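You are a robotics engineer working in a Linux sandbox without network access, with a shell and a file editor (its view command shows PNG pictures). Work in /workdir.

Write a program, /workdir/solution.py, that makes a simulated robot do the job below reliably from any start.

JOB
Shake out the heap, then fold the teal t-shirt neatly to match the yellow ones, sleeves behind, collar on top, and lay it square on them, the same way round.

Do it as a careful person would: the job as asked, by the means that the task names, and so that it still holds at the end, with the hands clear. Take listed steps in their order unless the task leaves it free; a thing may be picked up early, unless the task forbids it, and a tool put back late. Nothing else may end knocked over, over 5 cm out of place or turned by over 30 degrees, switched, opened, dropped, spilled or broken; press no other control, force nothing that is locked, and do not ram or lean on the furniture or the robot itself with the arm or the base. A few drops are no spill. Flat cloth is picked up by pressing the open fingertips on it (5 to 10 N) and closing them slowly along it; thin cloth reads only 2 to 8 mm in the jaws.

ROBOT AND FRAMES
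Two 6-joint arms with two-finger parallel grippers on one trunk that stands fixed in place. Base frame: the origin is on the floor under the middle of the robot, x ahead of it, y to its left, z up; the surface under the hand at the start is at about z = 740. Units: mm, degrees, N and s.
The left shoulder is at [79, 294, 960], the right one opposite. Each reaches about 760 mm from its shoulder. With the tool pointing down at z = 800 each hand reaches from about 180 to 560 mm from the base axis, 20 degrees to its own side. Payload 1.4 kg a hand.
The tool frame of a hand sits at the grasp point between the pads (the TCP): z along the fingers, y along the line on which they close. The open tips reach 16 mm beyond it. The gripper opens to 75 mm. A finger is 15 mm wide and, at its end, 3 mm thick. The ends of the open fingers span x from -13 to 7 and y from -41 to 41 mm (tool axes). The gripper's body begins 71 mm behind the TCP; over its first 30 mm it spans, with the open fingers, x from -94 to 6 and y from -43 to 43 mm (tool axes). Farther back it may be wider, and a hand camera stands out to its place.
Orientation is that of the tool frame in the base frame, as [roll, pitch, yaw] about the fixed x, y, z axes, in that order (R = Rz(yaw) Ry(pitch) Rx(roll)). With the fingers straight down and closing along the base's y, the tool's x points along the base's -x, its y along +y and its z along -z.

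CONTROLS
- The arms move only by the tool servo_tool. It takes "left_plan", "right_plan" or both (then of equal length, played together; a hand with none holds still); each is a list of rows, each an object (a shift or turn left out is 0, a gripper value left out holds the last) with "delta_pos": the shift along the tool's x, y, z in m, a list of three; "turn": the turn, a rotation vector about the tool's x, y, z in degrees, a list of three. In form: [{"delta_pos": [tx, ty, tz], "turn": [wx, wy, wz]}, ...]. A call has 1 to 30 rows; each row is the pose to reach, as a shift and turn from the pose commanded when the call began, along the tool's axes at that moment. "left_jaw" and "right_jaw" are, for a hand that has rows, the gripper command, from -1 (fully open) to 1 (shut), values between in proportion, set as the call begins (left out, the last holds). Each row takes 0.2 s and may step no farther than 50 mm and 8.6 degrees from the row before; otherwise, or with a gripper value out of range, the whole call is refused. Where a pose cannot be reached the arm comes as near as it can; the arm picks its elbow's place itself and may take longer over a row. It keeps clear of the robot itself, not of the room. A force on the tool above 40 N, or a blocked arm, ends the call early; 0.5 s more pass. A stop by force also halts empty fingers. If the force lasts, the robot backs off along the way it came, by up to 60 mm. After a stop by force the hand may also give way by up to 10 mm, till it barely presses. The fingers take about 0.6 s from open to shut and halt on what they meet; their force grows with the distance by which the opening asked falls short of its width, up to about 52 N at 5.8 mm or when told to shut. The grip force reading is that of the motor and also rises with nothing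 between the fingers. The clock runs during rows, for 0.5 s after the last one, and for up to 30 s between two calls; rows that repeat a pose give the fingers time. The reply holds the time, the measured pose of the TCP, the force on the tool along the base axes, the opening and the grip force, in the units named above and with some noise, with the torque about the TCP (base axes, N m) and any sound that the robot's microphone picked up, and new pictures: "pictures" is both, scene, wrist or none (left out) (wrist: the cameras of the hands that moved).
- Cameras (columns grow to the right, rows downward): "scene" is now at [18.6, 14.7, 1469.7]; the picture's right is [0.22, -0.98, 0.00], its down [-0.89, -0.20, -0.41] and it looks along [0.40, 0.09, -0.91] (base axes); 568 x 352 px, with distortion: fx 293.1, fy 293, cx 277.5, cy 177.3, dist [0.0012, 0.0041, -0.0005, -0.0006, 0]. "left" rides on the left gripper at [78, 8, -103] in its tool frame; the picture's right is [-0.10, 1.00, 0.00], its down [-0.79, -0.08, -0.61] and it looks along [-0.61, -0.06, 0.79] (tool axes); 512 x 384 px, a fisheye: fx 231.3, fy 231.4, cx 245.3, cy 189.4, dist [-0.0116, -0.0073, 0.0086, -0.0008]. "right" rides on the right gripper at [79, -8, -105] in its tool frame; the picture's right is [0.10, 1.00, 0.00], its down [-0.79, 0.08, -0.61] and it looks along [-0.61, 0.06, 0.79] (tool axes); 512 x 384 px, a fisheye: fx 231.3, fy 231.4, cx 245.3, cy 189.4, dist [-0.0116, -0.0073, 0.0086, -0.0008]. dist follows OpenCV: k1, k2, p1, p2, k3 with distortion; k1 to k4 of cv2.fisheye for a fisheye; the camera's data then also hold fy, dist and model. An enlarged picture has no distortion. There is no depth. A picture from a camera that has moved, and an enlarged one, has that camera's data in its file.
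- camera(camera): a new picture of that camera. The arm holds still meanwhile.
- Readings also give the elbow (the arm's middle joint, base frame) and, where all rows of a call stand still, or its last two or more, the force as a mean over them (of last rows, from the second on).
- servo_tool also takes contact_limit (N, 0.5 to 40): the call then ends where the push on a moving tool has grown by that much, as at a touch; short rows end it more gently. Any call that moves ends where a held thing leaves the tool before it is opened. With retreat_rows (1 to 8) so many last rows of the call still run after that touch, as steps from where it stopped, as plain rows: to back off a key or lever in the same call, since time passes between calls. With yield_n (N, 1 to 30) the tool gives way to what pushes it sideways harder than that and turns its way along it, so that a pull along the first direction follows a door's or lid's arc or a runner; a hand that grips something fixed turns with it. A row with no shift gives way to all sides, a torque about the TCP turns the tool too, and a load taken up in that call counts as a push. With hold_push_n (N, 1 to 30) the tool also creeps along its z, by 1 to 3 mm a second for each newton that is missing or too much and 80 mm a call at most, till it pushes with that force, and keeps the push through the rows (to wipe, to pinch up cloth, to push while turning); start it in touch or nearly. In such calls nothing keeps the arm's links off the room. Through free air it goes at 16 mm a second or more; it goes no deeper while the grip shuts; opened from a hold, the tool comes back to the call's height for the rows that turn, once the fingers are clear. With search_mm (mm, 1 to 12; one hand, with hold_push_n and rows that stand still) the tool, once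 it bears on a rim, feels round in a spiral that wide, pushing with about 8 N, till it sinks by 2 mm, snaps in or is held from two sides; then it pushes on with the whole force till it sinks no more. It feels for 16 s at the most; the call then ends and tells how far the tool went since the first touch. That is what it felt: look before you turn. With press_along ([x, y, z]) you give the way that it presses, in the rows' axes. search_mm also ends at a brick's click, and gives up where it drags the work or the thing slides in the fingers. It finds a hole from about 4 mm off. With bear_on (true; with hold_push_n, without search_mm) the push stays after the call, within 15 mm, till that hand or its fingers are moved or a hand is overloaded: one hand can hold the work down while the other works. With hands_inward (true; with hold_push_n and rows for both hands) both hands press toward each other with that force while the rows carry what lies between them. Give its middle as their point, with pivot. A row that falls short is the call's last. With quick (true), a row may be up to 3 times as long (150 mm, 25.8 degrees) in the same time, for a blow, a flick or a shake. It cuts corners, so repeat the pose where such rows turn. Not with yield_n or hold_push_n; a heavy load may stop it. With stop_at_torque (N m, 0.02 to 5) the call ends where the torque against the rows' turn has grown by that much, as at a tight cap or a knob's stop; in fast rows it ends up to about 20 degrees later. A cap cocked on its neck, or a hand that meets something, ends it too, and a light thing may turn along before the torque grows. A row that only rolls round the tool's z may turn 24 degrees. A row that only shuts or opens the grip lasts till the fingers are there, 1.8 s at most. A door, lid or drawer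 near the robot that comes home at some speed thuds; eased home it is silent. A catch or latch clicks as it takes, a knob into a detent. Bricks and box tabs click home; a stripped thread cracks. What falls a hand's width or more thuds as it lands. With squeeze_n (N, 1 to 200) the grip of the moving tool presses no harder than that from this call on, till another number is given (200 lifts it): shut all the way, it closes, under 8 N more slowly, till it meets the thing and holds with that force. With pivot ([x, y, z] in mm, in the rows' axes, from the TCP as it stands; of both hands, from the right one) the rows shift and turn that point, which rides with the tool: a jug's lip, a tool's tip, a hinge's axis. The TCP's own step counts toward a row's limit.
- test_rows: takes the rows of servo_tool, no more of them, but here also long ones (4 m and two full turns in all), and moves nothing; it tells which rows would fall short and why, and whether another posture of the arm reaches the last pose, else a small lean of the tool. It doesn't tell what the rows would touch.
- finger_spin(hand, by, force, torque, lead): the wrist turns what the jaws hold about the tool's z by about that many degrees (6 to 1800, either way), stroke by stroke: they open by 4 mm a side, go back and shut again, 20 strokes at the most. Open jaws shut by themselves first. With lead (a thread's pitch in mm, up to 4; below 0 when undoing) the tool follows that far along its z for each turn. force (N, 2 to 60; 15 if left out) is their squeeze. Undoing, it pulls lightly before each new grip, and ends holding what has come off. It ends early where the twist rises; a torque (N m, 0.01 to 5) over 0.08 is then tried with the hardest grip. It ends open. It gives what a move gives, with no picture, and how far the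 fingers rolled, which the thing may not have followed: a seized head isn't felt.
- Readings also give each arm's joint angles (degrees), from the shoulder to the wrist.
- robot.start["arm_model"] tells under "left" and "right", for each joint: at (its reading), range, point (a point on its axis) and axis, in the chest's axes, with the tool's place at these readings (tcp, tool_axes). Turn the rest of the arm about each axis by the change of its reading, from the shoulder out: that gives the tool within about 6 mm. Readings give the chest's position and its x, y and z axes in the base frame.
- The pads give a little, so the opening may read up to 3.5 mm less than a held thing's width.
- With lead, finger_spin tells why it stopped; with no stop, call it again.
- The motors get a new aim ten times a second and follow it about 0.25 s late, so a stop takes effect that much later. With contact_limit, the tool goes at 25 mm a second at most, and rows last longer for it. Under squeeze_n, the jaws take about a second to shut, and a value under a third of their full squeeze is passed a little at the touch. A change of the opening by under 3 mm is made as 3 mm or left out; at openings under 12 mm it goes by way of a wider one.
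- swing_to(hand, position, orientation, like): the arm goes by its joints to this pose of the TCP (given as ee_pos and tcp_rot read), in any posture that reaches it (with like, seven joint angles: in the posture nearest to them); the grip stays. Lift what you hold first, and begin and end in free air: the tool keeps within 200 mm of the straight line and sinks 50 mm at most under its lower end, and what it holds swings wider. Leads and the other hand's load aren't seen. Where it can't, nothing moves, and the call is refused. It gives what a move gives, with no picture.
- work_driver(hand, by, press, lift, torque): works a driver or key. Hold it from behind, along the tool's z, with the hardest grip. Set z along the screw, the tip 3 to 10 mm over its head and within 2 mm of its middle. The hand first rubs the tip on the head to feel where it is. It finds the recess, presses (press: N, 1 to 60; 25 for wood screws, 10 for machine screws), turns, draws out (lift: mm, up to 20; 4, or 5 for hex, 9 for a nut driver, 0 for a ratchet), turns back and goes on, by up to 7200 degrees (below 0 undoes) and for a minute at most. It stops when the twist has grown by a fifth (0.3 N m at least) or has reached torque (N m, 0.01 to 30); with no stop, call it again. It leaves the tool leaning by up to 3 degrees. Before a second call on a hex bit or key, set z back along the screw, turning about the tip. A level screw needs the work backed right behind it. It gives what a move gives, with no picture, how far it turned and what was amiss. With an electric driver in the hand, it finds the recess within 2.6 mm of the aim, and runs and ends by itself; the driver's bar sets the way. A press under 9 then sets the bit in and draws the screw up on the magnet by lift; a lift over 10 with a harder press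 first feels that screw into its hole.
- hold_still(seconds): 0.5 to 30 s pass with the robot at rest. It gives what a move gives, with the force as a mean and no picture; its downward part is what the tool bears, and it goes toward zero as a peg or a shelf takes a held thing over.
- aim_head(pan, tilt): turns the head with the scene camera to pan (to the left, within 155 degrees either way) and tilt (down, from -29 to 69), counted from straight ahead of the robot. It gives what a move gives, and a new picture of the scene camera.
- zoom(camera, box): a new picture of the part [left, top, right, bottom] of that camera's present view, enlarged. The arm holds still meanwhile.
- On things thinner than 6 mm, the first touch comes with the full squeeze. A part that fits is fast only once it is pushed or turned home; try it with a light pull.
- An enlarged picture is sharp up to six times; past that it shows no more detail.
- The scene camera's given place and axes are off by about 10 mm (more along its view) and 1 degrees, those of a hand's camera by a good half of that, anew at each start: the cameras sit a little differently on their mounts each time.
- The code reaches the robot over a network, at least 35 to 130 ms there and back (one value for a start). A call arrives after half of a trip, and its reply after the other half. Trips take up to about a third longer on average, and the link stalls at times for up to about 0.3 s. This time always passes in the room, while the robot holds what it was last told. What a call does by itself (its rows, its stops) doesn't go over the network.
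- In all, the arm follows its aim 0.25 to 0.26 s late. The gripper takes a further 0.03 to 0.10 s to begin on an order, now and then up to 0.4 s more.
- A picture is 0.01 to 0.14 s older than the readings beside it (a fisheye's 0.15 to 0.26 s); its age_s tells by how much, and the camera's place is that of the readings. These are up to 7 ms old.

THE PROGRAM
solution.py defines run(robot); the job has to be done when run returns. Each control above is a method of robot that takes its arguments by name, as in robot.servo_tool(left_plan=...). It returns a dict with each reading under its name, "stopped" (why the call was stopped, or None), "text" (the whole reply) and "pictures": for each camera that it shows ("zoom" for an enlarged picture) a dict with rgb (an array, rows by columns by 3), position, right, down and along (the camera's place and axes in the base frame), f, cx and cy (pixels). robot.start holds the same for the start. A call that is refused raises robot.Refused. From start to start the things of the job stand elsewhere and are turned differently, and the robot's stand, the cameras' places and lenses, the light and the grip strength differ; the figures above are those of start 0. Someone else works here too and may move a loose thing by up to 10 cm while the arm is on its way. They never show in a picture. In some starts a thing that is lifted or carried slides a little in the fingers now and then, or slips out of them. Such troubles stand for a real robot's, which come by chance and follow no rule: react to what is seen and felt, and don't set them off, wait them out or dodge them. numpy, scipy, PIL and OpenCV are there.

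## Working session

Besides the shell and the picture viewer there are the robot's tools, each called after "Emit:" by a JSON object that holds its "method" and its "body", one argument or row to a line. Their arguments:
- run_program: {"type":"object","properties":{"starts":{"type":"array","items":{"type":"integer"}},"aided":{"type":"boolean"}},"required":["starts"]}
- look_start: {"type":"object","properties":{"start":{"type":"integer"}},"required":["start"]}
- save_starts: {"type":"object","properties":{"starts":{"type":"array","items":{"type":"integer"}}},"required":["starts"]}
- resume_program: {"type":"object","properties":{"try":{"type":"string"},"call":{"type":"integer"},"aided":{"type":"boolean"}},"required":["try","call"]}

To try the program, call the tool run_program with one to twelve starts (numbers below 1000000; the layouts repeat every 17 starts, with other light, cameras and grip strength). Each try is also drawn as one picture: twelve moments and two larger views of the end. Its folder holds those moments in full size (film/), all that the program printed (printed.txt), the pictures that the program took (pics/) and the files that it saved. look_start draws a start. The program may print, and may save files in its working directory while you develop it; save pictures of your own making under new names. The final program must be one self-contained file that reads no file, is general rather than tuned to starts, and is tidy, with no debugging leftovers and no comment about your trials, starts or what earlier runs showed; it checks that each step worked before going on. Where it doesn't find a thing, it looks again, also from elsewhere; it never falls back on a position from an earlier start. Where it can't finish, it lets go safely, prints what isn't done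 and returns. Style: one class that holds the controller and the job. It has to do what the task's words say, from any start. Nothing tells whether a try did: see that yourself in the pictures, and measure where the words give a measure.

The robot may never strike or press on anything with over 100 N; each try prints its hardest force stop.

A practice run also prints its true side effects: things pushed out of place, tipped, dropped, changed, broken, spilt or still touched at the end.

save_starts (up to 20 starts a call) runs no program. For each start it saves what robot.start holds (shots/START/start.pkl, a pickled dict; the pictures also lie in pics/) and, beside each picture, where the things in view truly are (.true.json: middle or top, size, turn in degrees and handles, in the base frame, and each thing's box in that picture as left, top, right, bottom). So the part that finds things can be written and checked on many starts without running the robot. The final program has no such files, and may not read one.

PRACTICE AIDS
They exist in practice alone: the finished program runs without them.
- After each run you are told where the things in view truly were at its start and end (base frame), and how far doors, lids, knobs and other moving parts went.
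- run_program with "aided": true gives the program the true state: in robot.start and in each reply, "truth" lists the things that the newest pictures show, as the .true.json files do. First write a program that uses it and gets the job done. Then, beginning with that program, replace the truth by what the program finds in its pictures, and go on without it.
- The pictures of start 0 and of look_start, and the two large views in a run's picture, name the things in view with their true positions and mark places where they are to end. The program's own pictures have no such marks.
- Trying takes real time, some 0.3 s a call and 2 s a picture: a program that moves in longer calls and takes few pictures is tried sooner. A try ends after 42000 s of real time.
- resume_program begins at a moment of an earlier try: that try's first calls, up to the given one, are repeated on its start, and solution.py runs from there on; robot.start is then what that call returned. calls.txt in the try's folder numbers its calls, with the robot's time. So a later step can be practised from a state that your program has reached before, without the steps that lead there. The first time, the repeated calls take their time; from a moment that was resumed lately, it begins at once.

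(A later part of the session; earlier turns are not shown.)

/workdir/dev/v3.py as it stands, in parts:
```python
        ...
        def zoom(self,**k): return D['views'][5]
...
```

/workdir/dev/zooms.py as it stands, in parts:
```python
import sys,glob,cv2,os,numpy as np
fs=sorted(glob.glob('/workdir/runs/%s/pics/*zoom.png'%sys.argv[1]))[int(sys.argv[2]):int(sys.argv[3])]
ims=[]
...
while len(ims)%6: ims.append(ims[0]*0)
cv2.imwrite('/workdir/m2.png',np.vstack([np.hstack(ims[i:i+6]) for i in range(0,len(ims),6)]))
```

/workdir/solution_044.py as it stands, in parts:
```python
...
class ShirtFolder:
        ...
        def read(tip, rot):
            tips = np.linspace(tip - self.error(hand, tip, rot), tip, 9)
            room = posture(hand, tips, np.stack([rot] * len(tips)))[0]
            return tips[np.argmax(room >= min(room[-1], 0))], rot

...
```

```bash
cd /workdir && sed -n 420,800p solution.py
```

```text
        felt = np.clip(joint_turns("left", end, self.command["left"]), JOINT_LAGS - 0.8, JOINT_LAGS + 0.8)
        self.lags = np.where(joint_turns("left", start, end) * [[-1], [1]] > 0.5, felt, self.lags)

    def jaws(self, hands, opening, **options):
        self.play({hand: [self.command[hand]] for hand in hands}, opening, **options)

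    def holds(self, hand, least=THIN):
        return least < self.reply[hand + "_width"] < 28

    def shadows(self, hand, tip, rot, height):
        """The discs, at a height over the table, that an arm hides from the head: their middles and radii."""
        eye, balls = self.head["eye"], posture(hand, tip, rot[None])[1][0]
        scale = (eye[2] - TABLE - height) / np.maximum(eye[2] - balls[:, 2], 50)
        return eye[:2] + (balls[:, :2] - eye[:2]) * scale[:, None], RADII * scale

    def resting_place(self, hand, watched=None):
        """Where the hand waits: aside, or wherever its arm hides the least of a watched spot from the head."""
        places = [(310, 490 * SIDE[hand], 970)]
        if watched is None or hand == "right":
            return np.array(places[0], float)
        places += [(250, 570, 980), (350, 200, 990), (330, 80, 990), (280, -20, 960)]

        def hides(place):
            middles, radii = self.shadows(hand, place, orient(heading(place - SHOULDER[hand]), 15), PILE_HEIGHT)
            return np.maximum(170 - length_of(middles - watched) + radii, 0).sum()

        return min(np.array(places, float), key=hides)

    def rest_track(self, hand, tip, yaw, watched=None):
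        """From tip out to the hand's resting place."""
        place = self.resting_place(hand, watched)
        middle = np.r_[max((tip[0] + place[0]) / 2, 280), (tip[1] + place[1]) / 2, max(tip[2], 920)]
        return [way(middle, yaw, tilt=15), way(place, yaw, tilt=15)]

    def park(self, watched=None, hands=HANDS):
        """Lift the hands and take them aside; one that fell short of a command swings there by its joints."""
        tracks, goals = {}, dict(self.command)
        for hand in hands:
            tip = self.command[hand][0]
            if length_of(self.resting_place(hand, watched) - tip) > 25:
                lifted = np.r_[max(tip[0], 265), tip[1], max(tip[2], min(tip[2] + 100, 900))]
                tracks[hand] = [way(lifted, 0), *self.rest_track(hand, tip, 0, watched)]
        if tracks:
            poses = self.plan(tracks)[0]
            goals.update({hand: route[-1] for hand, route in poses.items()})
            with suppress(RuntimeError):
                self.move(poses)
        for hand in sorted(self.adrift.intersection(hands)):
            if self.measured(hand)[0][2] < TABLE + 130:
                raise RuntimeError(f"the {hand} hand did not get clear of the table")
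            tip, rot = goals[hand]
            angles = Rotation.from_matrix(rot).as_euler("xyz", degrees=True).tolist()
            self.adrift.discard(hand)
            self.reply = self.robot.swing_to(hand=hand, position=(tip - rot @ TIP).tolist(), orientation=angles)
            self.command[hand] = goals[hand]

    # ------------------------------------------------------------------ planning

    def clearance(self, balls):
        """How far each posture keeps from the table, the wall, the side counter and the robot's base."""
        (x, y, z), radii = np.moveaxis(balls[:, FIRST_WRIST_BALL:], -1, 0), RADII[FIRST_WRIST_BALL:]
        plate = np.hypot(np.maximum(x - PLATE_FRONT, 0), np.maximum(z - PLATE_TOP, 0))
        column = np.hypot(np.hypot(x - 60, np.abs(y) - 300), np.maximum(z - 980, 0)) - 68
        depth = balls[..., :2] @ self.table_axes[:, 0]
        counter = np.max([depth[:, FIRST_WRIST_BALL:] - self.table_near, 380 - y, z - 925], axis=0)
        floor = np.where(radii > 15, z - TABLE, np.inf)
        near = (np.min([plate, column, counter, floor], axis=0) - radii).min(1)
        return np.minimum(near, (self.table_far + 5 - depth - RADII).min(1))

    def plan(self, tracks, apart=30):
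        """Choose the hands' orientations along tracks of way() points; returns the poses and a cost.

        A dynamic programme over a grid of orientations keeps each hand near its wishes, within
        reach and clear of the room; the hands are planned in turn to keep the arms apart.
        """
        grid = np.stack(np.meshgrid(YAWS, TILTS, ROLLS, indexing="ij"), -1)
        shape, grid = grid.shape[:3], grid.reshape(-1, 3)
        rots = orient(*grid.T)
        steps = [(wrap(angles[:, None] - angles) / 14) ** 2 for angles in (YAWS, TILTS, ROLLS)]
        layers = {hand: [] for hand in tracks}
        for hand, track in tracks.items():
            for tip, yaw, wish in track:
                keep = np.nonzero(wish(*grid.T) < 60)[0]
                rot = Rotation.from_euler("z", yaw, degrees=True).as_matrix() @ rots[keep]
                room, balls, _ = posture(hand, tip, rot)
                cost = wish(*grid[keep].T) + 20 * np.maximum(2 - room, 0) + 0.3 * np.maximum(7 - room, 0)
                if not layers[hand]:
                    turn = np.arccos(np.clip(((rot * self.command[hand][1]).sum((1, 2)) - 1) / 2, -1, 1))
                    cost += (np.degrees(turn) / 20) ** 2
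                good = cost < cost.min() + 120
                keep, rot, balls, cost = keep[good], rot[good], balls[good], cost[good]
                over_plate = np.maximum(balls[:, CAMERA_BALL, ::2] - [PLATE_FRONT, PLATE_TOP + 40], 0)
                cost += 4 * np.maximum(10 - self.clearance(balls), 0) + 0.15 * np.maximum(65 - length_of(over_plate), 0)
                layers[hand].append((keep, rot, balls.astype(np.float32), cost))

        def solve(hand, others, weight):
            total, history = np.zeros(shape), []
            for (keep, _, balls, cost), other in zip(layers[hand], others):
                for axis, step in enumerate(steps):
                    total = np.moveaxis((np.moveaxis(total, axis, -1)[..., None] + step).min(-2), -1, axis)
                here = total.ravel()[keep] + cost
                live = np.nonzero(here < here.min() + 150)[0]
                if other is not None:
                    flat = balls[live].reshape(-1, 3)
                    square = (flat**2).sum(1)[:, None] + (other**2).sum(1) - 2 * flat @ other.T
                    gap = (np.sqrt(np.maximum(square, 0)) - RADII).min(1).reshape(len(live), -1) - RADII
                    here[live] += weight * np.maximum(apart - gap.min(1), 0)
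                total = np.full(shape, 1e9)
                total.ravel()[keep[live]] = here[live]
                history.append(total.ravel())
            picks = [history[-1].argmin()]
            for earlier in history[-2::-1]:
                i, j, k = np.unravel_index(picks[0], shape)
                change = steps[0][i][:, None, None] + steps[1][j][:, None] + steps[2][k]
                picks.insert(0, (earlier + change.ravel()).argmin())
            return [np.searchsorted(layer[0], pick) for layer, pick in zip(layers[hand], picks)], history[-1].min()

        count = len(next(iter(tracks.values())))
        bodies = {hand: [None if hand in tracks else posture(hand, tip, rot[None])[1][0]] * count
                  for hand, (tip, rot) in self.command.items()}
        poses, costs = {}, {}
        for weight in (0.1, 0.6, 3.0) if len(tracks) > 1 else (3.0,):
            for hand in tracks:
                picks, costs[hand] = solve(hand, bodies[OTHER[hand]], weight)
                bodies[hand] = [layer[2][i] for layer, i in zip(layers[hand], picks)]
                poses[hand] = [(point[0], layer[1][i]) for point, layer, i in zip(tracks[hand], layers[hand], picks)]
        return poses, sum(costs.values())

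    def approach(self, hand, track):
        """The track with three points before it that lead down to its first."""
        first, yaw, wish = track[0]
        over = np.r_[max(first[0], 215), first[1], first[2] + 100]
        middle = np.maximum((self.command[hand][0] + over) / 2, [260, -np.inf, 900])
        return [way(middle, yaw, tilt=10), way(over, yaw), (first + 40 * UP, yaw, wish), *track]

    def retreat(self, hand, track):
        """The track with three points after it that lead up and aside."""
        last, yaw, _ = track[-1]
        clear = np.r_[max(last[0], 215), last[1], last[2] + 70]
        return [*track, way(clear, yaw), *self.rest_track(hand, clear, yaw)]

    def plan_visit(self, tracks):
        return self.plan({hand: self.retreat(hand, self.approach(hand, track)) for hand, track in tracks.items()})

    # ------------------------------------------------------------------ seeing

    def calibrate_head(self):
        """Find how the head camera sits on its mount from the edges of the robot's own base plate."""
        corners = np.array([[PLATE_FRONT, -PLATE_HALF, PLATE_TOP], [PLATE_FRONT, PLATE_HALF, PLATE_TOP],
                            [PLATE_BACK, PLATE_HALF, PLATE_TOP], [PLATE_BACK, -PLATE_HALF, PLATE_TOP]])
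        sides = [(corners[i], corners[(i + 1) % 4], n) for i, n in enumerate((90, 40, 90, 40))]
        rim = np.vstack([np.linspace(a, b, n + 2)[1:-1] for a, b, n in sides])
        forward = np.vstack([np.tile((b - a) / length_of(b - a), (n, 1)) for a, b, n in sides])

        def edge_points(view, reach):
            pixels = project(view, rim)
            along = project(view, rim + forward) - pixels
            normal = along[:, ::-1] * [-1, 1] / length_of(along)[:, None]
            offsets = np.arange(-reach - 3, reach + 3.1, 0.25)
            probe = (pixels[:, None] + normal[:, None] * offsets[:, None]).astype(np.float32)
            green = cv2.GaussianBlur(view["rgb"][..., 1].astype(np.float32), (0, 0), 0.7)
            line = cv2.remap(green, probe[..., 0], probe[..., 1], cv2.INTER_CUBIC, borderMode=cv2.BORDER_REPLICATE)
            rise = (line[:, 16:-8] - line[:, 8:-16]) * (line[:, 24:] > 1.5 * line[:, :-24] + 10)
            best = rise.argmax(1)
            found = pixels + normal * offsets[12 + best][:, None]
            good = (rise.max(1) > 12) & (best > 0) & (best < rise.shape[1] - 1)
            good &= ((found > 5) & (found < np.array(green.shape[::-1]) - 6)).all(1)
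            return view, rim[good], found[good], normal[good]

        def misfit(mount, seen):
            gaps = [((project(mounted(view, mount), points) - found) * normal).sum(1)
                    for view, points, found, normal in seen]
            return np.concatenate(gaps + [0.3 * mount / [1, 1, 1, 10, 10, 15]])

        pictures = []
        for glances in (((-35, 64), (45, 64), (8, 69)), ((-60, 69), (70, 69), (0, 69))):
            for pan, tilt in glances:
                self.reply = self.robot.aim_head(pan=pan, tilt=tilt)
                pictures.append(self.reply["pictures"]["scene"])
            mount = np.zeros(6)
            for reach in (26, 12, 5, 2):
                seen = [edge_points(mounted(picture, mount), reach) for picture in pictures]
                fit = least_squares(misfit, mount, args=(seen,), loss="cauchy", f_scale=reach / 6,
                                    x_scale=[1, 1, 1, 10, 10, 10])
                mount = fit.x
            if (np.abs(fit.fun) < 0.7).sum() >= 120:
                self.mounts["scene"], self.head = mount, mounted(pictures[-1], mount)
                return
        raise RuntimeError("the base plate was not seen well enough to calibrate the head camera")

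    def calibrate_hand(self, hand):
        """Find how a hand's camera sits on its mount from where it sees the open fingertips."""
        picture, (tip, rot) = self.robot.camera(camera=hand)["pictures"][hand], self.measured(hand)
        half = self.reply[hand + "_width"] / 2 + 1.5
        corners = np.array([tip + rot @ [10.0, side * half, -1.0] for side in (-1, 1)])
        shade = np.log(picture["rgb"].max(-1).astype(np.float32) + 10)
        found = []
        for side, (u, v) in zip((-1, 1), project(mounted(picture, np.zeros(6)), corners).astype(int)):
            wedge = np.array([[-2, 0], [2, 0], [15, 18], [-4.5, 18]]) * [side, 1] + [16, 8]
            pattern = cv2.fillPoly(np.ones((25 * 4, 33 * 4), np.float32), [np.int32(wedge * 4 + 2)], 0)
            pattern = cv2.GaussianBlur(cv2.resize(pattern, (33, 25), interpolation=cv2.INTER_AREA), (0, 0), 0.7)
            score = cv2.matchTemplate(shade[v - 45:v + 55, u - 50:u + 50], pattern, cv2.TM_CCOEFF_NORMED)
            if score.max() < 0.7:
                return
            peak = np.maximum(score - score.max() + 0.02, 0)
            found.append(np.array(ndimage.center_of_mass(peak))[::-1] + [u - 50 + 16, v - 45 + 8])

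        def misfit(mount):
            gaps = project(mounted(picture, mount), corners) - found
            return np.r_[gaps.ravel(), 0.5 * mount / [0.6, 0.6, 0.6, 6, 6, 6]]

        fit = least_squares(misfit, np.zeros(6))
        if fit.cost < 4:
            self.mounts[hand] = fit.x

    def find_table(self):
        """The table's far, right and near edges, as offsets along its own axes."""
        depths, sides = np.arange(60.0, 860, 2), np.arange(-520.0, 560, 2)

        def slopes(angle):
            flat = np.stack(np.meshgrid(depths, sides, indexing="ij"), -1) @ axes_of(angle).T
            colour = sample(self.head, at(flat, 0)).astype(np.float32) + 1
            bare = (colour.min(-1) > 0.62 * colour.max(-1)) & (colour.max(-1) > 40) & (flat[..., 0] > 195)
            bare = cv2.erode(bare.astype(np.uint8), np.ones((9, 9), np.uint8))
            gray = cv2.GaussianBlur(np.log(colour[..., 0]), (0, 0), 1.0)
            return bare, [np.clip(slope, -0.015, 0.015) * bare for slope in np.gradient(gray)]

        def far_edge(angle):
            darker = -slopes(angle)[1][0][:, sides > -200].mean(1) * (depths > 520)
            return darker.max(), angle, depths[darker.argmax()]

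        angle = max(far_edge(a) for a in np.arange(-30, 31, 2.0))[1]
        _, angle, self.table_far = max(far_edge(a) for a in angle + np.arange(-1.5, 1.6, 0.5))
        self.table_axes, (bare, (deeper, leftward)) = axes_of(angle), slopes(angle)
        top = (depths > self.table_far - 380) & (depths < self.table_far - 10)
        self.table_right = sides[(leftward[top].mean(0) * (sides < 50)).argmax()]
        within = sides > self.table_right
        front = np.abs(deeper[:, within]).sum(1) / (bare[:, within].sum(1) + 60)
        front *= (depths < self.table_far - 480) & (depths > self.table_far - 540)
        self.table_near = depths[front.argmax()] if front.max() > 0.004 else self.table_far - 520

    def on_table(self):
        depth, side = np.moveaxis(MAP @ self.table_axes, -1, 0)
        return (depth > self.table_near - 30) & (depth < self.table_far + 5) & (side > self.table_right - 60)

    def face(self, spot):
        """Turn the head to a spot on the table."""
        tilt = np.degrees(np.arctan2(self.head["eye"][2] - TABLE, length_of(spot)))
        self.reply = self.robot.aim_head(pan=round(heading(spot)), tilt=round(min(tilt + 4, 69)))
        self.head = mounted(self.reply["pictures"]["scene"], self.mounts["scene"])

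    def cloth_cells(self, rgb):
        return ndimage.binary_fill_holes(largest(teal(rgb) & self.on_table()))

    def pile_cells(self, rgb):
        return ndimage.binary_fill_holes(largest(yellow(rgb) & self.on_table() & ~self.cloth_cells(rgb)))

    def search(self, name, cells_of, height, spot):
        """The cells of the map that show a thing; the head looks at the spot first, then all over the table."""
        for index, place in enumerate((spot, np.array([330.0, 520.0]), np.array([400.0, -200.0]))):
            if index:
                self.park(place)
            self.face(place)
            cells = cells_of(sample(self.head, at(MAP, height)))
            if area_of(cells) > 5000:
                return cells
        raise RuntimeError(f"the {name} is not in view")

    def enlarge(self, points):
        """An enlarged picture from the head camera that shows these points."""
        pixels, size = project(self.head, points), np.array(self.head["rgb"].shape[1::-1])
        low, high = np.clip(pixels.min(0), 0, size - 20), np.clip(pixels.max(0), 20, size)
        reply = self.robot.zoom(camera="scene", box=[int(edge) for edge in (*low, *high)])
        return mounted(reply["pictures"]["zoom"], self.mounts["scene"])

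    def hidden_cells(self, height):
        """The cells of the map that the base plate and the left arm hide from the head."""
        eye = self.head["eye"]
        over = MAP + (eye[:2] - MAP) * (PLATE_TOP - TABLE - height) / (eye[2] - TABLE - height)
        hidden = (over[..., 0] < PLATE_FRONT + 3) & (np.abs(over[..., 1]) < PLATE_HALF + 3)
        for middle, radius in zip(*self.shadows("left", *self.command["left"], height)):
            hidden |= length_of(MAP - middle) < radius
        return hidden

    def top_view(self, low, high, height):
        """The table between two corners as seen from above, on the map's grid, and which cells are hidden."""
        view = self.enlarge(at([(x, y) for x in (low[0], high[0]) for y in (low[1], high[1])], height))
        rgb = sample(view, at(MAP, height))
        return rgb, self.hidden_cells(height) | (rgb.max(-1) == 0)

    def see_cloth(self, height=CLOTH, spot=AHEAD):
        """The teal cloth from above: its colours, its cells and the points of its visible outline."""
        rough = MAP[self.search("teal t-shirt", self.cloth_cells, height, spot)]
        if rough[:, 1].max() > 430:
            self.park(rough.mean(0))
            rough = MAP[self.search("teal t-shirt", self.cloth_cells, height, rough.mean(0))]
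        rgb, hidden = self.top_view(rough.min(0) - 25, rough.max(0) + 25, height)
        cells = ndimage.binary_dilation(self.cloth_cells(rgb), np.ones((3, 3)))
        if area_of(cells & ~hidden) < 3000:
            raise RuntimeError("the teal t-shirt is hidden")
        self.rim_distance = CELL * (ndimage.distance_transform_edt(~cells) - ndimage.distance_transform_edt(cells))
        self.hidden = ndimage.binary_dilation(self.hidden_cells(height), iterations=4)
        self.bare = (self.rim_distance > 12) & self.on_table() & ~self.hidden
        return rgb, cells, rim_of(cells, hidden | (MAP @ self.table_axes[:, 1] < self.table_right + 10))

    @staticmethod
    def find_print(rgb, cells):
        """The pose of the shirt's chest by its print, and the marks that were seen (pattern, base); or None."""
        inner = ndimage.binary_erosion(cells, iterations=3)
        moon = largest(yellow(rgb) & inner)
        if area_of(moon) < 0.5 * MOON_AREA:
            return None
        red = rgb[..., 0].astype(float)
        white = (red > 2.2 * np.median(red[inner]) + 15) & inner & ~ndimage.binary_dilation(moon, iterations=2)
        labels, count = ndimage.label(white)
        stars = np.array([MAP[labels == i].mean(0) for i in range(1, count + 1) if 45 < area_of(labels == i) < 450])
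        centre, marks = MAP[moon].mean(0), None
        for star in stars:
            angle = heading(star - centre) - heading(PRINT[1] - PRINT[0])
            gaps = length_of((centre + (PRINT[1:] - PRINT[0]) @ axes_of(angle).T)[:, None] - stars)
            seen = gaps.min(1) < 14
            if seen[0] and seen.sum() > (1 if marks is None else len(marks[0]) - 1):
                marks = PRINT[np.r_[True, seen]], np.vstack([centre, stars[gaps.argmin(1)[seen]]])
        if marks is None:
            return None
        own, found = ((points - points.mean(0)) @ [1, 1j] for points in marks)
        angle = np.angle(np.vdot(own, found), deg=True)
        return np.r_[marks[1].mean(0) + axes_of(angle) @ (MIDDLE - marks[0].mean(0)), angle, 0, 0], marks

    def match_outline(self):
        """The pose in which the most of the pattern's outline runs along the cloth's."""
        def features(distance):
            near = np.exp(-((distance / 12) ** 2)) / (4 * CELL)
            return np.dstack([*(near * slope for slope in np.gradient(distance)), 0.35 * (distance < 0)])

        cloth = np.pad(features(self.rim_distance[::4, ::4]), ((52, 52), (52, 52), (0, 0))).astype(np.float32)
        grid = np.stack(np.meshgrid(*[np.arange(-52, 53) * 4 * CELL] * 2, indexing="ij"), -1)
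        matches = []
        for angle in range(-180, 180, 5):
            distance = outside(PATTERN, grid.reshape(-1, 2) @ axes_of(angle) + MIDDLE).reshape(grid.shape[:2])
            score = cv2.matchTemplate(cloth, features(distance).astype(np.float32), cv2.TM_CCORR)
            matches.append((score.max(), *MAP[::4, ::4].reshape(-1, 2)[score.argmax()], angle, 0, 0))
        return np.array(max(matches)[1:])

    @staticmethod
    def fit_shirt(rim, pose, marks=None, halved=False):
        """Fit the pattern to the outline and to the marks of the print.

        Returns the pose, how far each point of the outline lies outside the pattern and, for a
        halved shirt, the crease's u at the right and the left edge of the chest.
        """
        own, found = np.zeros((2, 0, 2)) if marks is None else marks
        start = np.r_[pose, [np.percentile(to_pattern(pose, rim)[:, 0], 10)] * (2 if halved else 0)]

        def gaps(values):
            points = to_pattern(values[:5], rim)
            beyond = outside(PATTERN, points)
            if halved:
                crease = values[5] + (values[6] - values[5]) * (points[:, 1] / PILE_HALF[1] + 1) / 2
                beyond = np.maximum(beyond, crease - points[:, 0])
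            return beyond

        def misfit(values, scale):
            return np.r_[np.arctan(gaps(values) / scale) * (40 / len(rim)) ** 0.5, values[3:5] / 2.5,
                         (to_base(values[:5], own) - found).ravel() / 2.5, (values[5:] - start[5:]) / 100]

        values = start
        for scale in (12.0, 4.0):
            values = least_squares(misfit, values, args=(scale,)).x
        return values[:5], gaps(values), values[5:]

    def locate(self, hand):
        """How the fingertips truly lie against their reading: a shift and a turn, or None if it can't be told.

        The cloth's outline in the hand's picture is matched to the head camera's last map of it.
        """
        view, tip = mounted(self.reply["pictures"][hand], self.mounts[hand]), self.measured(hand)[0]
        cloth = ndimage.binary_fill_holes(ndimage.binary_opening(teal(view["rgb"]), np.ones((5, 5))))
        red = cv2.GaussianBlur(view["rgb"][..., 0].astype(np.float32), (0, 0), 0.8)
        rows, columns = (index[::3] for index in np.nonzero(cloth & ~ndimage.binary_erosion(cloth)))
        if len(rows) < 40:
```

```bash
cd /workdir && sed -n 1160,1503p solution.py
```

```text
    # ------------------------------------------------------------------ the pile

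    def fit_pile(self, rgb, cells, hidden):
        """The middle of the top yellow shirt and the heading of its collar, and the share of its outline that fits."""
        rim, seen = rim_of(cells, hidden), MAP[cells][::40]
        arcs = [96, 0] - np.arange(48, 78, 2.0)[:, None, None] * unit(np.linspace(-55, 55, 23))
        red = np.where(ndimage.binary_erosion(cells, iterations=3), rgb[..., 0], np.median(rgb[cells, 0]))

        def misfit(pose, scale):
            beyond = np.maximum(outside(PILE, to_own(pose, seen)) - 10, 0)
            return np.r_[np.arctan(outside(PILE, to_own(pose, rim)) / scale), beyond / 20]

        def collar(pose):
            shade = np.median(read_map(np.log(red + 5), arcs @ axes_of(pose[2]).T + pose[:2]), axis=1)
            return ((shade[:-6] + shade[6:]) / 2 - shade[3:-3]).max()

        fits = []
        for angle in range(-180, 180, 45) if self.pile is None else self.pile[2] + np.array([-35, 0, 35]):
            pose = np.r_[seen.mean(0) + 10 * unit(angle), angle]
            for scale in (15.0, 4.0):
                fit = least_squares(misfit, pose, args=(scale,), max_nfev=15)
                pose = fit.x
            fits.append((fit.cost / (len(rim) + 1) - 3 * collar(pose), pose[0], pose[1], wrap(pose[2])))
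        pose = np.array(min(fits)[1:])
        return pose, (np.abs(outside(PILE, to_own(pose, rim))) < 6).sum() * 3 * CELL / 700

    def see_pile(self, spot):
        """Find the bare pile, which is expected near a spot."""
        for _ in range(2):
            spot = MAP[self.search("yellow pile", self.pile_cells, PILE_HEIGHT - 4, spot)].mean(0)
            self.park(spot)
            self.face(spot)
            rgb, hidden = self.top_view(spot - 190, spot + 190, PILE_HEIGHT - 4)
            cells = self.pile_cells(rgb)
            pile, share = self.fit_pile(rgb, cells, hidden | teal(rgb)) if cells.any() else (None, 0)
            if share > 0.4:
                self.pile = pile
                return
        raise RuntimeError("the yellow pile was not seen clearly")

    def see_stack(self, expected):
        """Find the pile by the outline of the t-shirt that lies on it."""
        self.park(expected[:2])
        rim = self.see_cloth(STACK_HEIGHT, expected[:2])[2]

        def misfit(pile, scale):
            gaps = outside(self.stack, to_own(pile, rim))
            return np.r_[np.arctan(gaps / scale), np.maximum(gaps - 10, 0) / 15, (pile - expected) / [25, 25, 10]]

        self.pile = expected
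        for scale in (20.0, 5.0):
            self.pile = least_squares(misfit, self.pile, args=(scale,)).x

    def pile_away(self):
        return length_of(self.pile[:2] - self.home[:2]) > 45 or abs(wrap(self.pile[2] - self.home[2])) > 25

    def pile_strayed(self):
        """Whether the head's last picture shows yellow cloth well off the pile's known place."""
        seen = MAP[self.pile_cells(sample(self.head, at(MAP, PILE_HEIGHT - 15)))]
        return area_of(outside(PILE, to_own(self.pile, seen)) > 35) > 1500

    def slide_pile(self, goal):
        """Slide the bare pile with the left hand's open fingertips pressed lightly on its middle."""
        change = np.r_[goal[:2] - self.pile[:2], 1.15 * wrap(goal[2] - self.pile[2])]
        change[:2] += 22 * unit(heading(change)) + [9, 0]  # the soft arm trails its command
        stages = np.linspace(self.pile, self.pile + change, 2 + int(length_of(change[:2]) / 70))
        track = [way(at(pile[:2] - 5 * unit(pile[2]), PILE_HEIGHT + 1), pile[2], None, 0, 15, 1) for pile in stages]
        poses = self.plan_visit({"left": track})[0]["left"]
        self.move({"left": poses[:3]}, opening=75, pictures="scene")
        self.head = mounted(self.reply["pictures"]["scene"], self.mounts["scene"])
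        if self.pile_strayed():
            raise RuntimeError("the pile was moved while the hand was on its way")
        self.move({"left": poses[3:4]}, step=12)
        shift, turn = self.give("left", 7)
        shift -= np.clip(self.measured("left")[0][2] - poses[3][0][2], 0, 10) * UP
        pressed = [(tip + shift, turn @ rot) for tip, rot in poses[3:-3]]
        self.move({"left": pressed[:1]}, step=6)
        self.move({"left": pressed[1:]}, step=22)
        self.pile, tip = goal.copy(), self.measured("left")[0]
        self.move({"left": [(tip + 5 * UP, poses[-4][1]), (tip + 60 * UP, poses[-3][1])]})
        self.park(goal[:2])
        self.see_pile(goal[:2])

    def undone(self, pile):
        return amiss(pile, self.home) + 3 * cramped(pile)

    def pushes_home(self, pile):
        """For each bend, the pushes from the right, the near and the far side that get the pile nearest home."""
        side, bend = (grid.ravel() for grid in np.meshgrid([90, 0, 180], np.linspace(-1, 1, 31) * MOST_BEND))
        way_home = self.home[:2] + cramped(self.home) * unit(self.home[2]) - pile[..., :2]
        wished = wrap(heading(way_home) - pile[..., 2] - side - bend * length_of(way_home) / 2)
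        slant = np.clip(wished, -MOST_SLANT, MOST_SLANT)
        length = np.maximum(length_of(way_home) * np.cos(np.radians(wished - slant)), 8)
        return np.stack(np.broadcast_arrays(side, slant, length, length * bend), -1)

    def effort(self, pile, push):
        """The risk in a push, weighed as mm left undone."""
        side, slant, length, turn = np.moveaxis(push, -1, 0)
        start, end = pile[..., :2] - 155 * unit(pile[..., 2] + side), pushed(pile, push)
        awkward = np.max([length_of(start - SHOULDER["left"][:2]) - 485, 240 - start[..., 0], 2 * cramped(end),
                          (start[..., 1] - 330) * (side == 0),
                          end[..., :2] @ self.table_axes[:, 0] + 160 - self.table_far], axis=0)
        return 3 + 3 * (side != 90) + 0.02 * length + 0.3 * turn**2 / length + (slant / 5) ** 2 + awkward / 2

    def best_push(self, pile):
        """The first of the one or two pushes that leave the least undone, and how much that is with their effort."""
        grid = np.meshgrid([90, 0, 180], 0, np.arange(20, 400, 15), np.linspace(-1, 1, 13) * MOST_BEND)
        first = np.vstack([np.stack([*grid[:3], grid[2] * grid[3]], -1).reshape(-1, 4), self.pushes_home(pile)])
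        between = pushed(pile, first)[:, None]
        second = self.pushes_home(between)
        after_one, after_two = (np.hypot(self.undone(end), 10) for end in (between, pushed(between, second)))
        cost = np.minimum(after_one, after_two + self.effort(between, second)).min(1) + self.effort(pile, first)
        return first[cost.argmin()], cost.min()

    def plan_push(self, push):
        """Plan a push low on the pile's side, with both fingertips of the left hand or else side on with shut jaws."""
        side, slant, length, turn = push
        depth, plans = PILE_HALF[int(side == 90)] + 10, []
        offset = np.clip(-depth * np.tan(np.radians(slant)) - 8000 * np.radians(turn) / length, -50, 50)
        stages = [(0, 6, 0), *((share, 0, 0) for share in np.linspace(0, 1, 2 + int(length / 35))[1:]), (1, 30, 12)]
        for opening, run_up, height in ((75, 32, 10), (0, 24, 12)):
            track = []
            for share, back, rise in ((0, run_up, 0), *stages):
                pile = pushed(self.pile, push * [1, 1, share * (1 + 8 / length * (not opening)), share])
                tip = at(pile[:2] + axes_of(pile[2] + side) @ [-depth - back, offset], height + rise)
                if opening:
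                    track.append(way(tip, pile[2] + side + 180, 3, -15, 8, 4, period=360))
                else:
                    track.append(way(tip, pile[2] + side - 90, 15, 0, 12, 6, period=360, roll=40))
            poses, cost = self.plan_visit({"left": track})
            plans.append((cost + 40 * (not opening), poses["left"], opening))
        return min(plans, key=lambda plan: plan[0])

    def push_pile(self, push):
        """Push the pile by its side, below the t-shirt that lies on it; a long push ends early, for a new look."""
        if push[2] > (200 if push[0] == 90 else 130):
            push = push * [1, 1, 0.6, 0.6]
        cost, poses, opening = self.plan_push(push)
        if cost > 250:
            raise RuntimeError("the left hand cannot get at the pile's side")
        self.move({"left": self.as_read("left", poses[:3])}, opening=opening)
        for pose in poses[3:-3]:
            self.glide(pose)
        self.move({"left": poses[-3:-2]})
        self.see_stack(pushed(self.pile, push))

    def fetch_pile(self, shirt):
        """Slide the pile next to the halved shirt, where both hands reach it."""
        untouched = self.pile is self.home
        self.see_pile(self.pile[:2])
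        if untouched:
            self.home = self.pile
        stage = np.array([445, shirt[1] + 390, 7])
        for _ in range(3):
            if length_of(self.pile[:2] - stage[:2]) > 28 or abs(self.pile[2] - stage[2]) > 8:
                self.slide_pile(stage)
        self.park()

    def return_pile(self):
        for near in (22, 22, 22, 25, 28, 32, 36, 40):
            if self.undone(self.pile) < near or self.stack is None and amiss(self.pile, self.home) < near:
                break
            if self.stack is None:
                self.see_pile(self.pile[:2])
                self.slide_pile(self.home)
                continue
            push, left = self.best_push(self.pile)
            if left > self.undone(self.pile):
                break
            self.push_pile(push)
        self.park()

    # ------------------------------------------------------------------ folding

    def plan_halving(self, pose):
        """Plan to lift the open shirt along its waist and to lay it down with the lower half underneath."""
        edge = (self.table_right + 120 - 375 * self.table_axes[0, 1]) / self.table_axes[1, 1]
        goal = np.array([375, max(-130, edge - 90), 55, 0, 0])
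        first, end = to_base(pose, WAIST_GRIP * [1, 0]), to_base(goal, WAIST_GRIP * [1, 0])
        lay = [(end + back * unit(goal[2]), np.clip(back, 9, 245)) for back in (250, 216, 150, 88, 31, 0)]
        turn = wrap(pose[2] - goal[2])
        path = [(first, turn, height) for height in (70, 170, 280)]
        path += [(first + (lay[0][0] - first) * s, turn * (1 - s), 260) for s in (1 / 3, 2 / 3)]
        path += [(place, 0, height) for place, height in lay]
        tracks = {}
        for hand in HANDS:
            waist = np.linspace(to_base(pose, WAIST_GRIP * [1, SIDE[hand]]), first, 50)
            grip = waist[np.argmax(read_map(self.rim_distance, waist) < -14)]
            tracks[hand] = [way(at(grip, 0), pose[2] + 90, 6, roll_play=1)]
            for place, turn, height in path:
                across = goal[2] + turn + 90
                tip = at(place + SIDE[hand] * (length_of(grip - first) + 3) * unit(across), height)
                tracks[hand].append(way(tip, across, 12, roll_play=40 if height > 20 else 12))
        return self.plan_visit(tracks)

    def halve(self, poses):
        poses = self.pick_up(poses)
        self.carry(part(poses, 0, 3))
        self.shake(40)
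        self.carry(part(poses, 3, 6))
        self.let_settle()
        self.put_down(part(poses, 6, None), step=46)

    def see_halved(self):
        """The shirt's pose and its crease, if it lies halved with its chest on top; else None."""
        rgb, cells, rim = self.see_cloth(2 * CLOTH)
        found = self.find_print(rgb, cells)
        if found is None or not 0.4 < area_of(cells) / AREA < 0.62:
            return None
        pose, gaps, crease = self.fit_shirt(rim, *found, halved=True)
        return (pose, crease) if np.abs(crease - WAIST_GRIP[0] + 4).max() < 22 and gaps.max() < 45 else None

    def plan_laying(self, pose, crease):
        """Plan to lift the halved shirt along its left crease and to lay it to and fro on the pile."""
        ends = {"right": crease[1] + 20, "left": min(FAR_GRIP, 2 * crease[1] - 28)}  # both take the lower half too
        middle, pile = np.mean(list(ends.values())), self.pile
        first, ahead = to_base(pose, (middle, SIDE_CREASE)), middle - (crease.mean() + SHOULDER_LINE) / 2
        lay = []
        for across, height, share in TO_AND_FRO:
            corner = pile[:2] + axes_of(pile[2]) @ [ahead + LEAD * share, -PILE_HALF[1]]
            place = corner + (across + PILE_HALF[1]) * unit(pile[2] + 90 + TWIST * share)
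            lay.append((place, pile[2] + TWIST * share + LAST_TWIST * (1 - share), PILE_HEIGHT + height))
        start, turn = lay[0][0], wrap(lay[0][1] - pose[2])
        path = [(first, pose[2], height) for height in (70, 180, 320)]
        path += [(first + (start - first) * s, pose[2] + turn * s, 380) for s in (1 / 3, 2 / 3)]
        tracks = {}
        for hand, level, first_tilt, tilt, play in (("right", -6, 35, 28, 8), ("left", 1, -12, -5, 12)):
            tracks[hand] = [way(at(to_base(pose, (ends[hand], SIDE_CREASE)), level), pose[2], 8, first_tilt, 3, 1)]
            for place, angle, height in path + lay:
                tip = at(place + (ends[hand] - middle + STRETCH * SIDE[hand]) * unit(angle), height)
                tracks[hand].append(way(tip, angle, 12, tilt, play, 40 if height > PILE_HEIGHT + 30 else 20))
        # Up in the air the readings tell the slope between the grips better than the offsets learnt at the table.
        draft = part(self.plan_visit(tracks)[0], 0, -3)
        for index, (*_, share) in enumerate(TO_AND_FRO, -len(lay)):
            slope = SLOPE + sum(SIDE[hand] * self.error(hand, *draft[hand][index])[2] for hand in HANDS)
            for hand, track in tracks.items():
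                track[index][0][:] += slope * np.r_[-OVERSHOOT * unit(pile[2]), SIDE[hand] * share / 2]
        return self.plan_visit(tracks)

    def lay_on_pile(self, pose, crease):
        """Lay the halved shirt on the pile so that both of its sides end underneath."""
        poses, cost = self.plan_laying(pose, crease)
        if cost > 250:
            raise RuntimeError("the hands cannot both reach the pile")
        poses = self.pick_up(poses, folded=True)
        for start, stop in ((0, 6), (6, 9)):
            self.carry(part(poses, start, stop))
            self.let_settle()
        self.put_down(part(poses, 9, None))

    def pat_down(self):
        """Press the bulging fold at the near edge of the laid shirt flat, with the left hand's open fingertips."""
        spots = self.pile[:2] + PATS @ axes_of(self.pile[2]).T
        track = [way(at(spot, PILE_HEIGHT + rise), self.pile[2], 6, 0, 12, 2) for spot in spots for rise in (55, 8, 55)]
        poses = self.plan_visit({"left": track})[0]["left"]
        self.move({"left": self.as_read("left", poses[:3])}, opening=75)
        for index, pose in enumerate(poses[3:-3]):
            self.glide(pose)
            if index % 3 == 1:
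                (tip, rot), (shift, turn) = self.command["left"], self.give("left", 6)
                self.move({"left": [(tip + shift, turn @ rot)]}, step=8)
        self.park()

    def inspect(self):
        """Note what is amiss with the t-shirt on the pile."""
        if self.stack is not None:
            self.see_stack(self.pile)
        rgb, cells, rim = self.see_cloth(STACK_HEIGHT, self.pile[:2])
        outline = to_own(self.pile, rim)
        if (np.abs(outline) > PILE_HALF + 45).any():
            self.stack, self.faults = None, ["the t-shirt does not lie folded on the pile"]
            return
        least, low, high, most = np.percentile(outline, [0, 10, 90, 100], axis=0)
        found, collar, skew = self.find_print(rgb, cells), 0, 0
        if found and len(found[1][0]) == len(PRINT):
            collar, skew = to_own(self.pile, to_base(found[0], (SHOULDER_LINE, 0)))[1], wrap(found[0][2] - self.pile[2])
        moon = area_of(yellow(rgb) & ndimage.binary_erosion(cells, iterations=3))
        allowed = [22, 15]  # lengthwise, the collar's tips and the slanting view add to what sticks out
        checks = {
            "the t-shirt is off the pile's edges": np.abs([-least, -low, high, most] - PILE_HALF).max() > 25,
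            "the t-shirt is not the pile's size": np.abs(high - low - 3 - 2 * PILE_HALF).max() > 25,
            "a part of the t-shirt sticks out": (np.maximum(low - least, most - high) > allowed).any(),
            "the t-shirt's chest is not smooth": moon < 0.82 * MOON_AREA,
            "the collar is not square in the middle": abs(collar) > 22 or abs(skew) > 10,
            "the pile has shifted under the t-shirt": self.pile_strayed(),
        }
        self.stack, self.faults = outline[::2], [fault for fault, seen in checks.items() if seen]

    # ------------------------------------------------------------------ the job

    def get_ready(self):
        self.jaws(HANDS, 75)
        for hand in HANDS:
            self.calibrate_hand(hand)
        self.park()
        self.calibrate_head()
        self.find_table()
        self.see_pile(np.array([400.0, 400.0]))
        self.home = self.pile
        self.park()

    def fold_and_lay(self):
        """One go at the job, from however the t-shirt lies."""
        halved = self.see_halved()
        if halved is None:
            self.halve(self.shake_out())
            halved = self.see_halved()
        if halved is not None:
            self.fetch_pile(halved[0])
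            halved = self.see_halved()
        if halved is None:
            raise RuntimeError("the t-shirt does not lie evenly halved")
        self.lay_on_pile(*halved)
        self.pat_down()

    def attempt(self, step, tries=1):
        """Whether a step works within so many tries; after each that fails the hands let go safely."""
        for _ in range(tries):
            try:
                step()
                return True
            except (RuntimeError, self.robot.Refused) as trouble:
                print("Trouble:", trouble)
            for _ in range(3):
                with suppress(RuntimeError, self.robot.Refused):
                    self.let_go()
                    break
        return False

    def job(self):
        if self.attempt(self.get_ready, 2):
            for _ in range(MOST_GOES):
                self.attempt(self.fold_and_lay)
                self.attempt(self.inspect, 2)
                if not self.faults or self.lifts + LIFTS_TO_REFOLD * (self.stack is not None) >= MOST_LIFTS:
                    break
                print("Not yet right:", "; ".join(self.faults))
            if not self.attempt(self.return_pile, 3) or self.pile_away():
                self.faults.append("the pile is not back in its place")
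        print("Not done: " + "; ".join(self.faults) if self.faults else "The t-shirt lies folded on the pile.")


def run(robot):
    ShirtFolder(robot).job()
```

```bash
cd /workdir && cat dev/laid.py; cat > dev/l9.py <<'E'
import sys,glob,json,os,pickle
exec(open('/workdir/solution_044.py').read())
np.set_printoptions(suppress=True,precision=1)
def load(fn):
    j=json.load(open(fn[:-3]+'json')); d={k:(np.array(v) if isinstance(v,list) else v) for k,v in j.items()}
    d['rgb']=cv2.imread(fn)[...,::-1].copy(); return d
rows=[]
for d in sys.argv[1:]:
    fs=sorted(glob.glob('/workdir/runs/%s/pics/*zoom.png'%d))
    fs=[fs[0]]+fs[-5:]
    ims=[]
    for f in fs:
        im=cv2.imread(f); k=min(300/im.shape[1],300/im.shape[0]); im=cv2.resize(im,None,fx=k,fy=k,interpolation=cv2.INTER_AREA); o=np.zeros((300,300,3),np.uint8); o[:im.shape[0],:im.shape[1]]=im
        cv2.putText(o,os.path.basename(f)[:3],(4,14),0,0.5,(0,0,255),2); ims.append(o[:200])
    rows.append(np.hstack(ims))
cv2.imwrite('/workdir/m2.png',np.vstack(rows))
E
python3 dev/l9.py 046_start678241 046_start773254; ls runs/046_start773254/film
```

```text
import glob,cv2,numpy as np,sys
ims=[]
for d in sorted(glob.glob('runs/%s_start*'%sys.argv[1])):
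    for f in sorted(glob.glob(d+'/*laid*')):
        im=cv2.imread(f); im=cv2.resize(im,(270,297)); cv2.putText(im,d[5:]+f[len(d)+4:len(d)+6],(4,14),0,0.5,(255,255,255),1); ims.append(im)
while len(ims)%6: ims.append(ims[0]*0)
cv2.imwrite('m1.png',np.vstack([np.hstack(ims[i:i+6]) for i in range(0,len(ims),6)]))
00_0s.png
01_9s.png
02_16s.png
03_41s.png
04_55s.png
05_61s.png
06_72s.png
07_94s.png
08_118s.png
09_145s.png
10_164s.png
11_174s.png
```

View /workdir/m2.png

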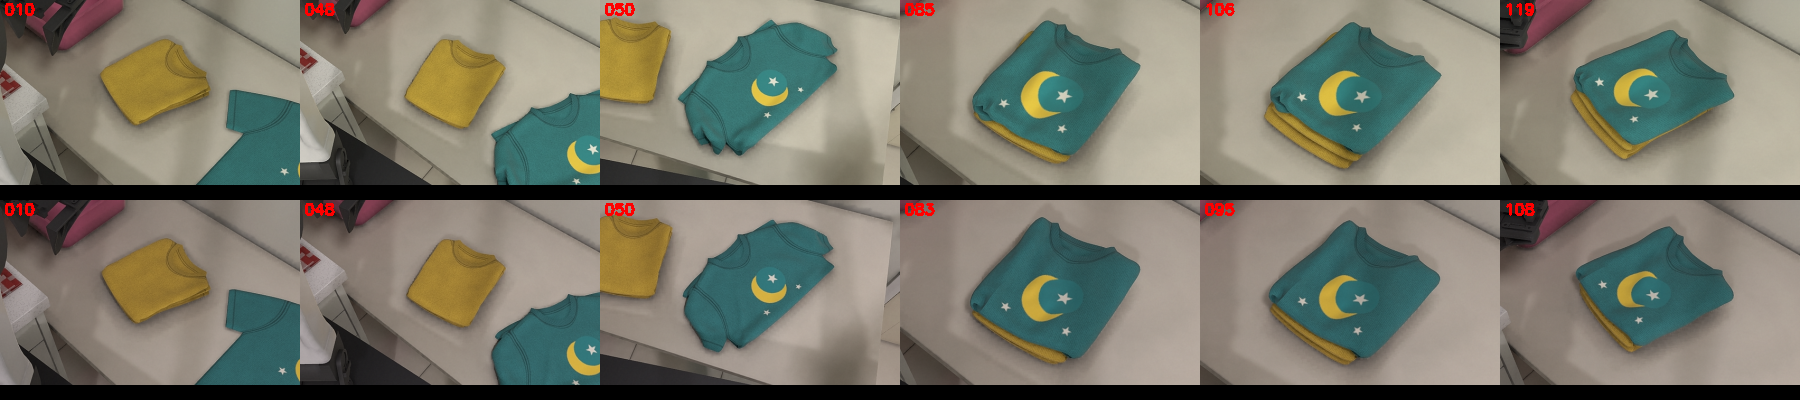

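View /workdir/runs/046_start773254/film.png

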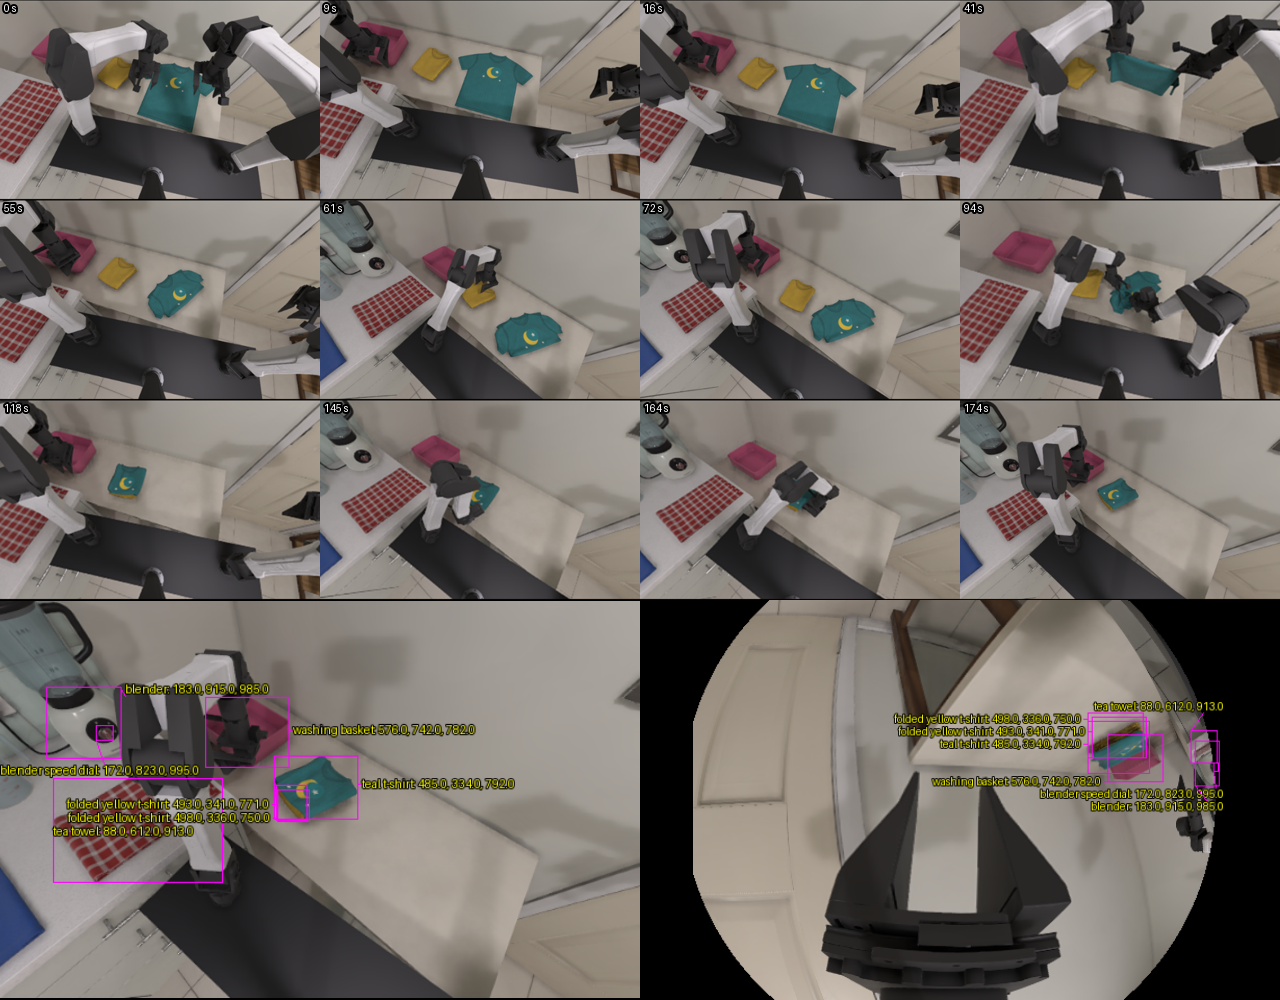

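```bash
cd /workdir && python3 - <<'E'
import glob,cv2,numpy as np
ds=sorted(glob.glob('runs/04[456]_start*'),key=lambda d:int(d.split('start')[1])%17)
ims=[]
for d in ds:
    f=sorted(glob.glob(d+'/pics/*zoom.png'))[1]
    im=cv2.imread(f); k=min(190/im.shape[1],150/im.shape[0]); im=cv2.resize(im,None,fx=k,fy=k,interpolation=cv2.INTER_AREA)
    o=np.zeros((152,192,3),np.uint8); o[:im.shape[0],:im.shape[1]]=im; s=int(d.split('start')[1])
    cv2.putText(o,'%d L%d'%(s,s%17),(3,13),0,0.45,(0,0,255),1); ims.append(o)
print(len(ims))
cv2.imwrite('m3.png',np.vstack([np.hstack(ims[i:i+9]) for i in range(0,36,9)]))
E
for d in runs/04[456]_start*; do cmp -s $d/solution.py solution.py || echo "differs $d"; done; tail -qn1 runs/04[456]_start*/printed.txt | sort | uniq -c; grep -H -E "Trouble|Not yet" runs/04[456]_start*/printed.txt | cut -c1-190
```

```text
36
     36 The t-shirt lies folded on the pile.
runs/044_start6023/printed.txt:Trouble: the cloth slipped out of the fingers
runs/044_start6023/printed.txt:Not yet right: the t-shirt does not lie folded on the pile
runs/045_start507750/printed.txt:Trouble: the cloth slipped out of the fingers
runs/045_start507750/printed.txt:Not yet right: the t-shirt does not lie folded on the pile
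runs/045_start580532/printed.txt:Trouble: the t-shirt does not lie evenly halved
runs/045_start580532/printed.txt:Not yet right: the t-shirt does not lie folded on the pile
runs/045_start580532/printed.txt:Trouble: the cloth slipped out of the fingers
runs/045_start580532/printed.txt:Not yet right: the t-shirt does not lie folded on the pile
runs/046_start428513/printed.txt:Trouble: the t-shirt does not lie evenly halved
runs/046_start428513/printed.txt:Not yet right: the t-shirt does not lie folded on the pile
runs/046_start428513/printed.txt:Not yet right: the t-shirt is not the pile's size
runs/046_start428513/printed.txt:Trouble: the cloth slipped out of the fingers
runs/046_start428513/printed.txt:Not yet right: the t-shirt does not lie folded on the pile
runs/046_start428513/printed.txt:Not yet right: the t-shirt is off the pile's edges
runs/046_start678241/printed.txt:Trouble: stopped in row 5 (left hand): the force on the tool passed its limit at 40 N (the readings are from after the stop); the commanded pose is now the m
runs/046_start946296/printed.txt:Trouble: stopped in row 1 (right hand): the force on the tool passed its limit at 40 N (the readings are from after the stop); the commanded pose is now the 
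runs/046_start946296/printed.txt:Not yet right: the t-shirt does not lie folded on the pile
```

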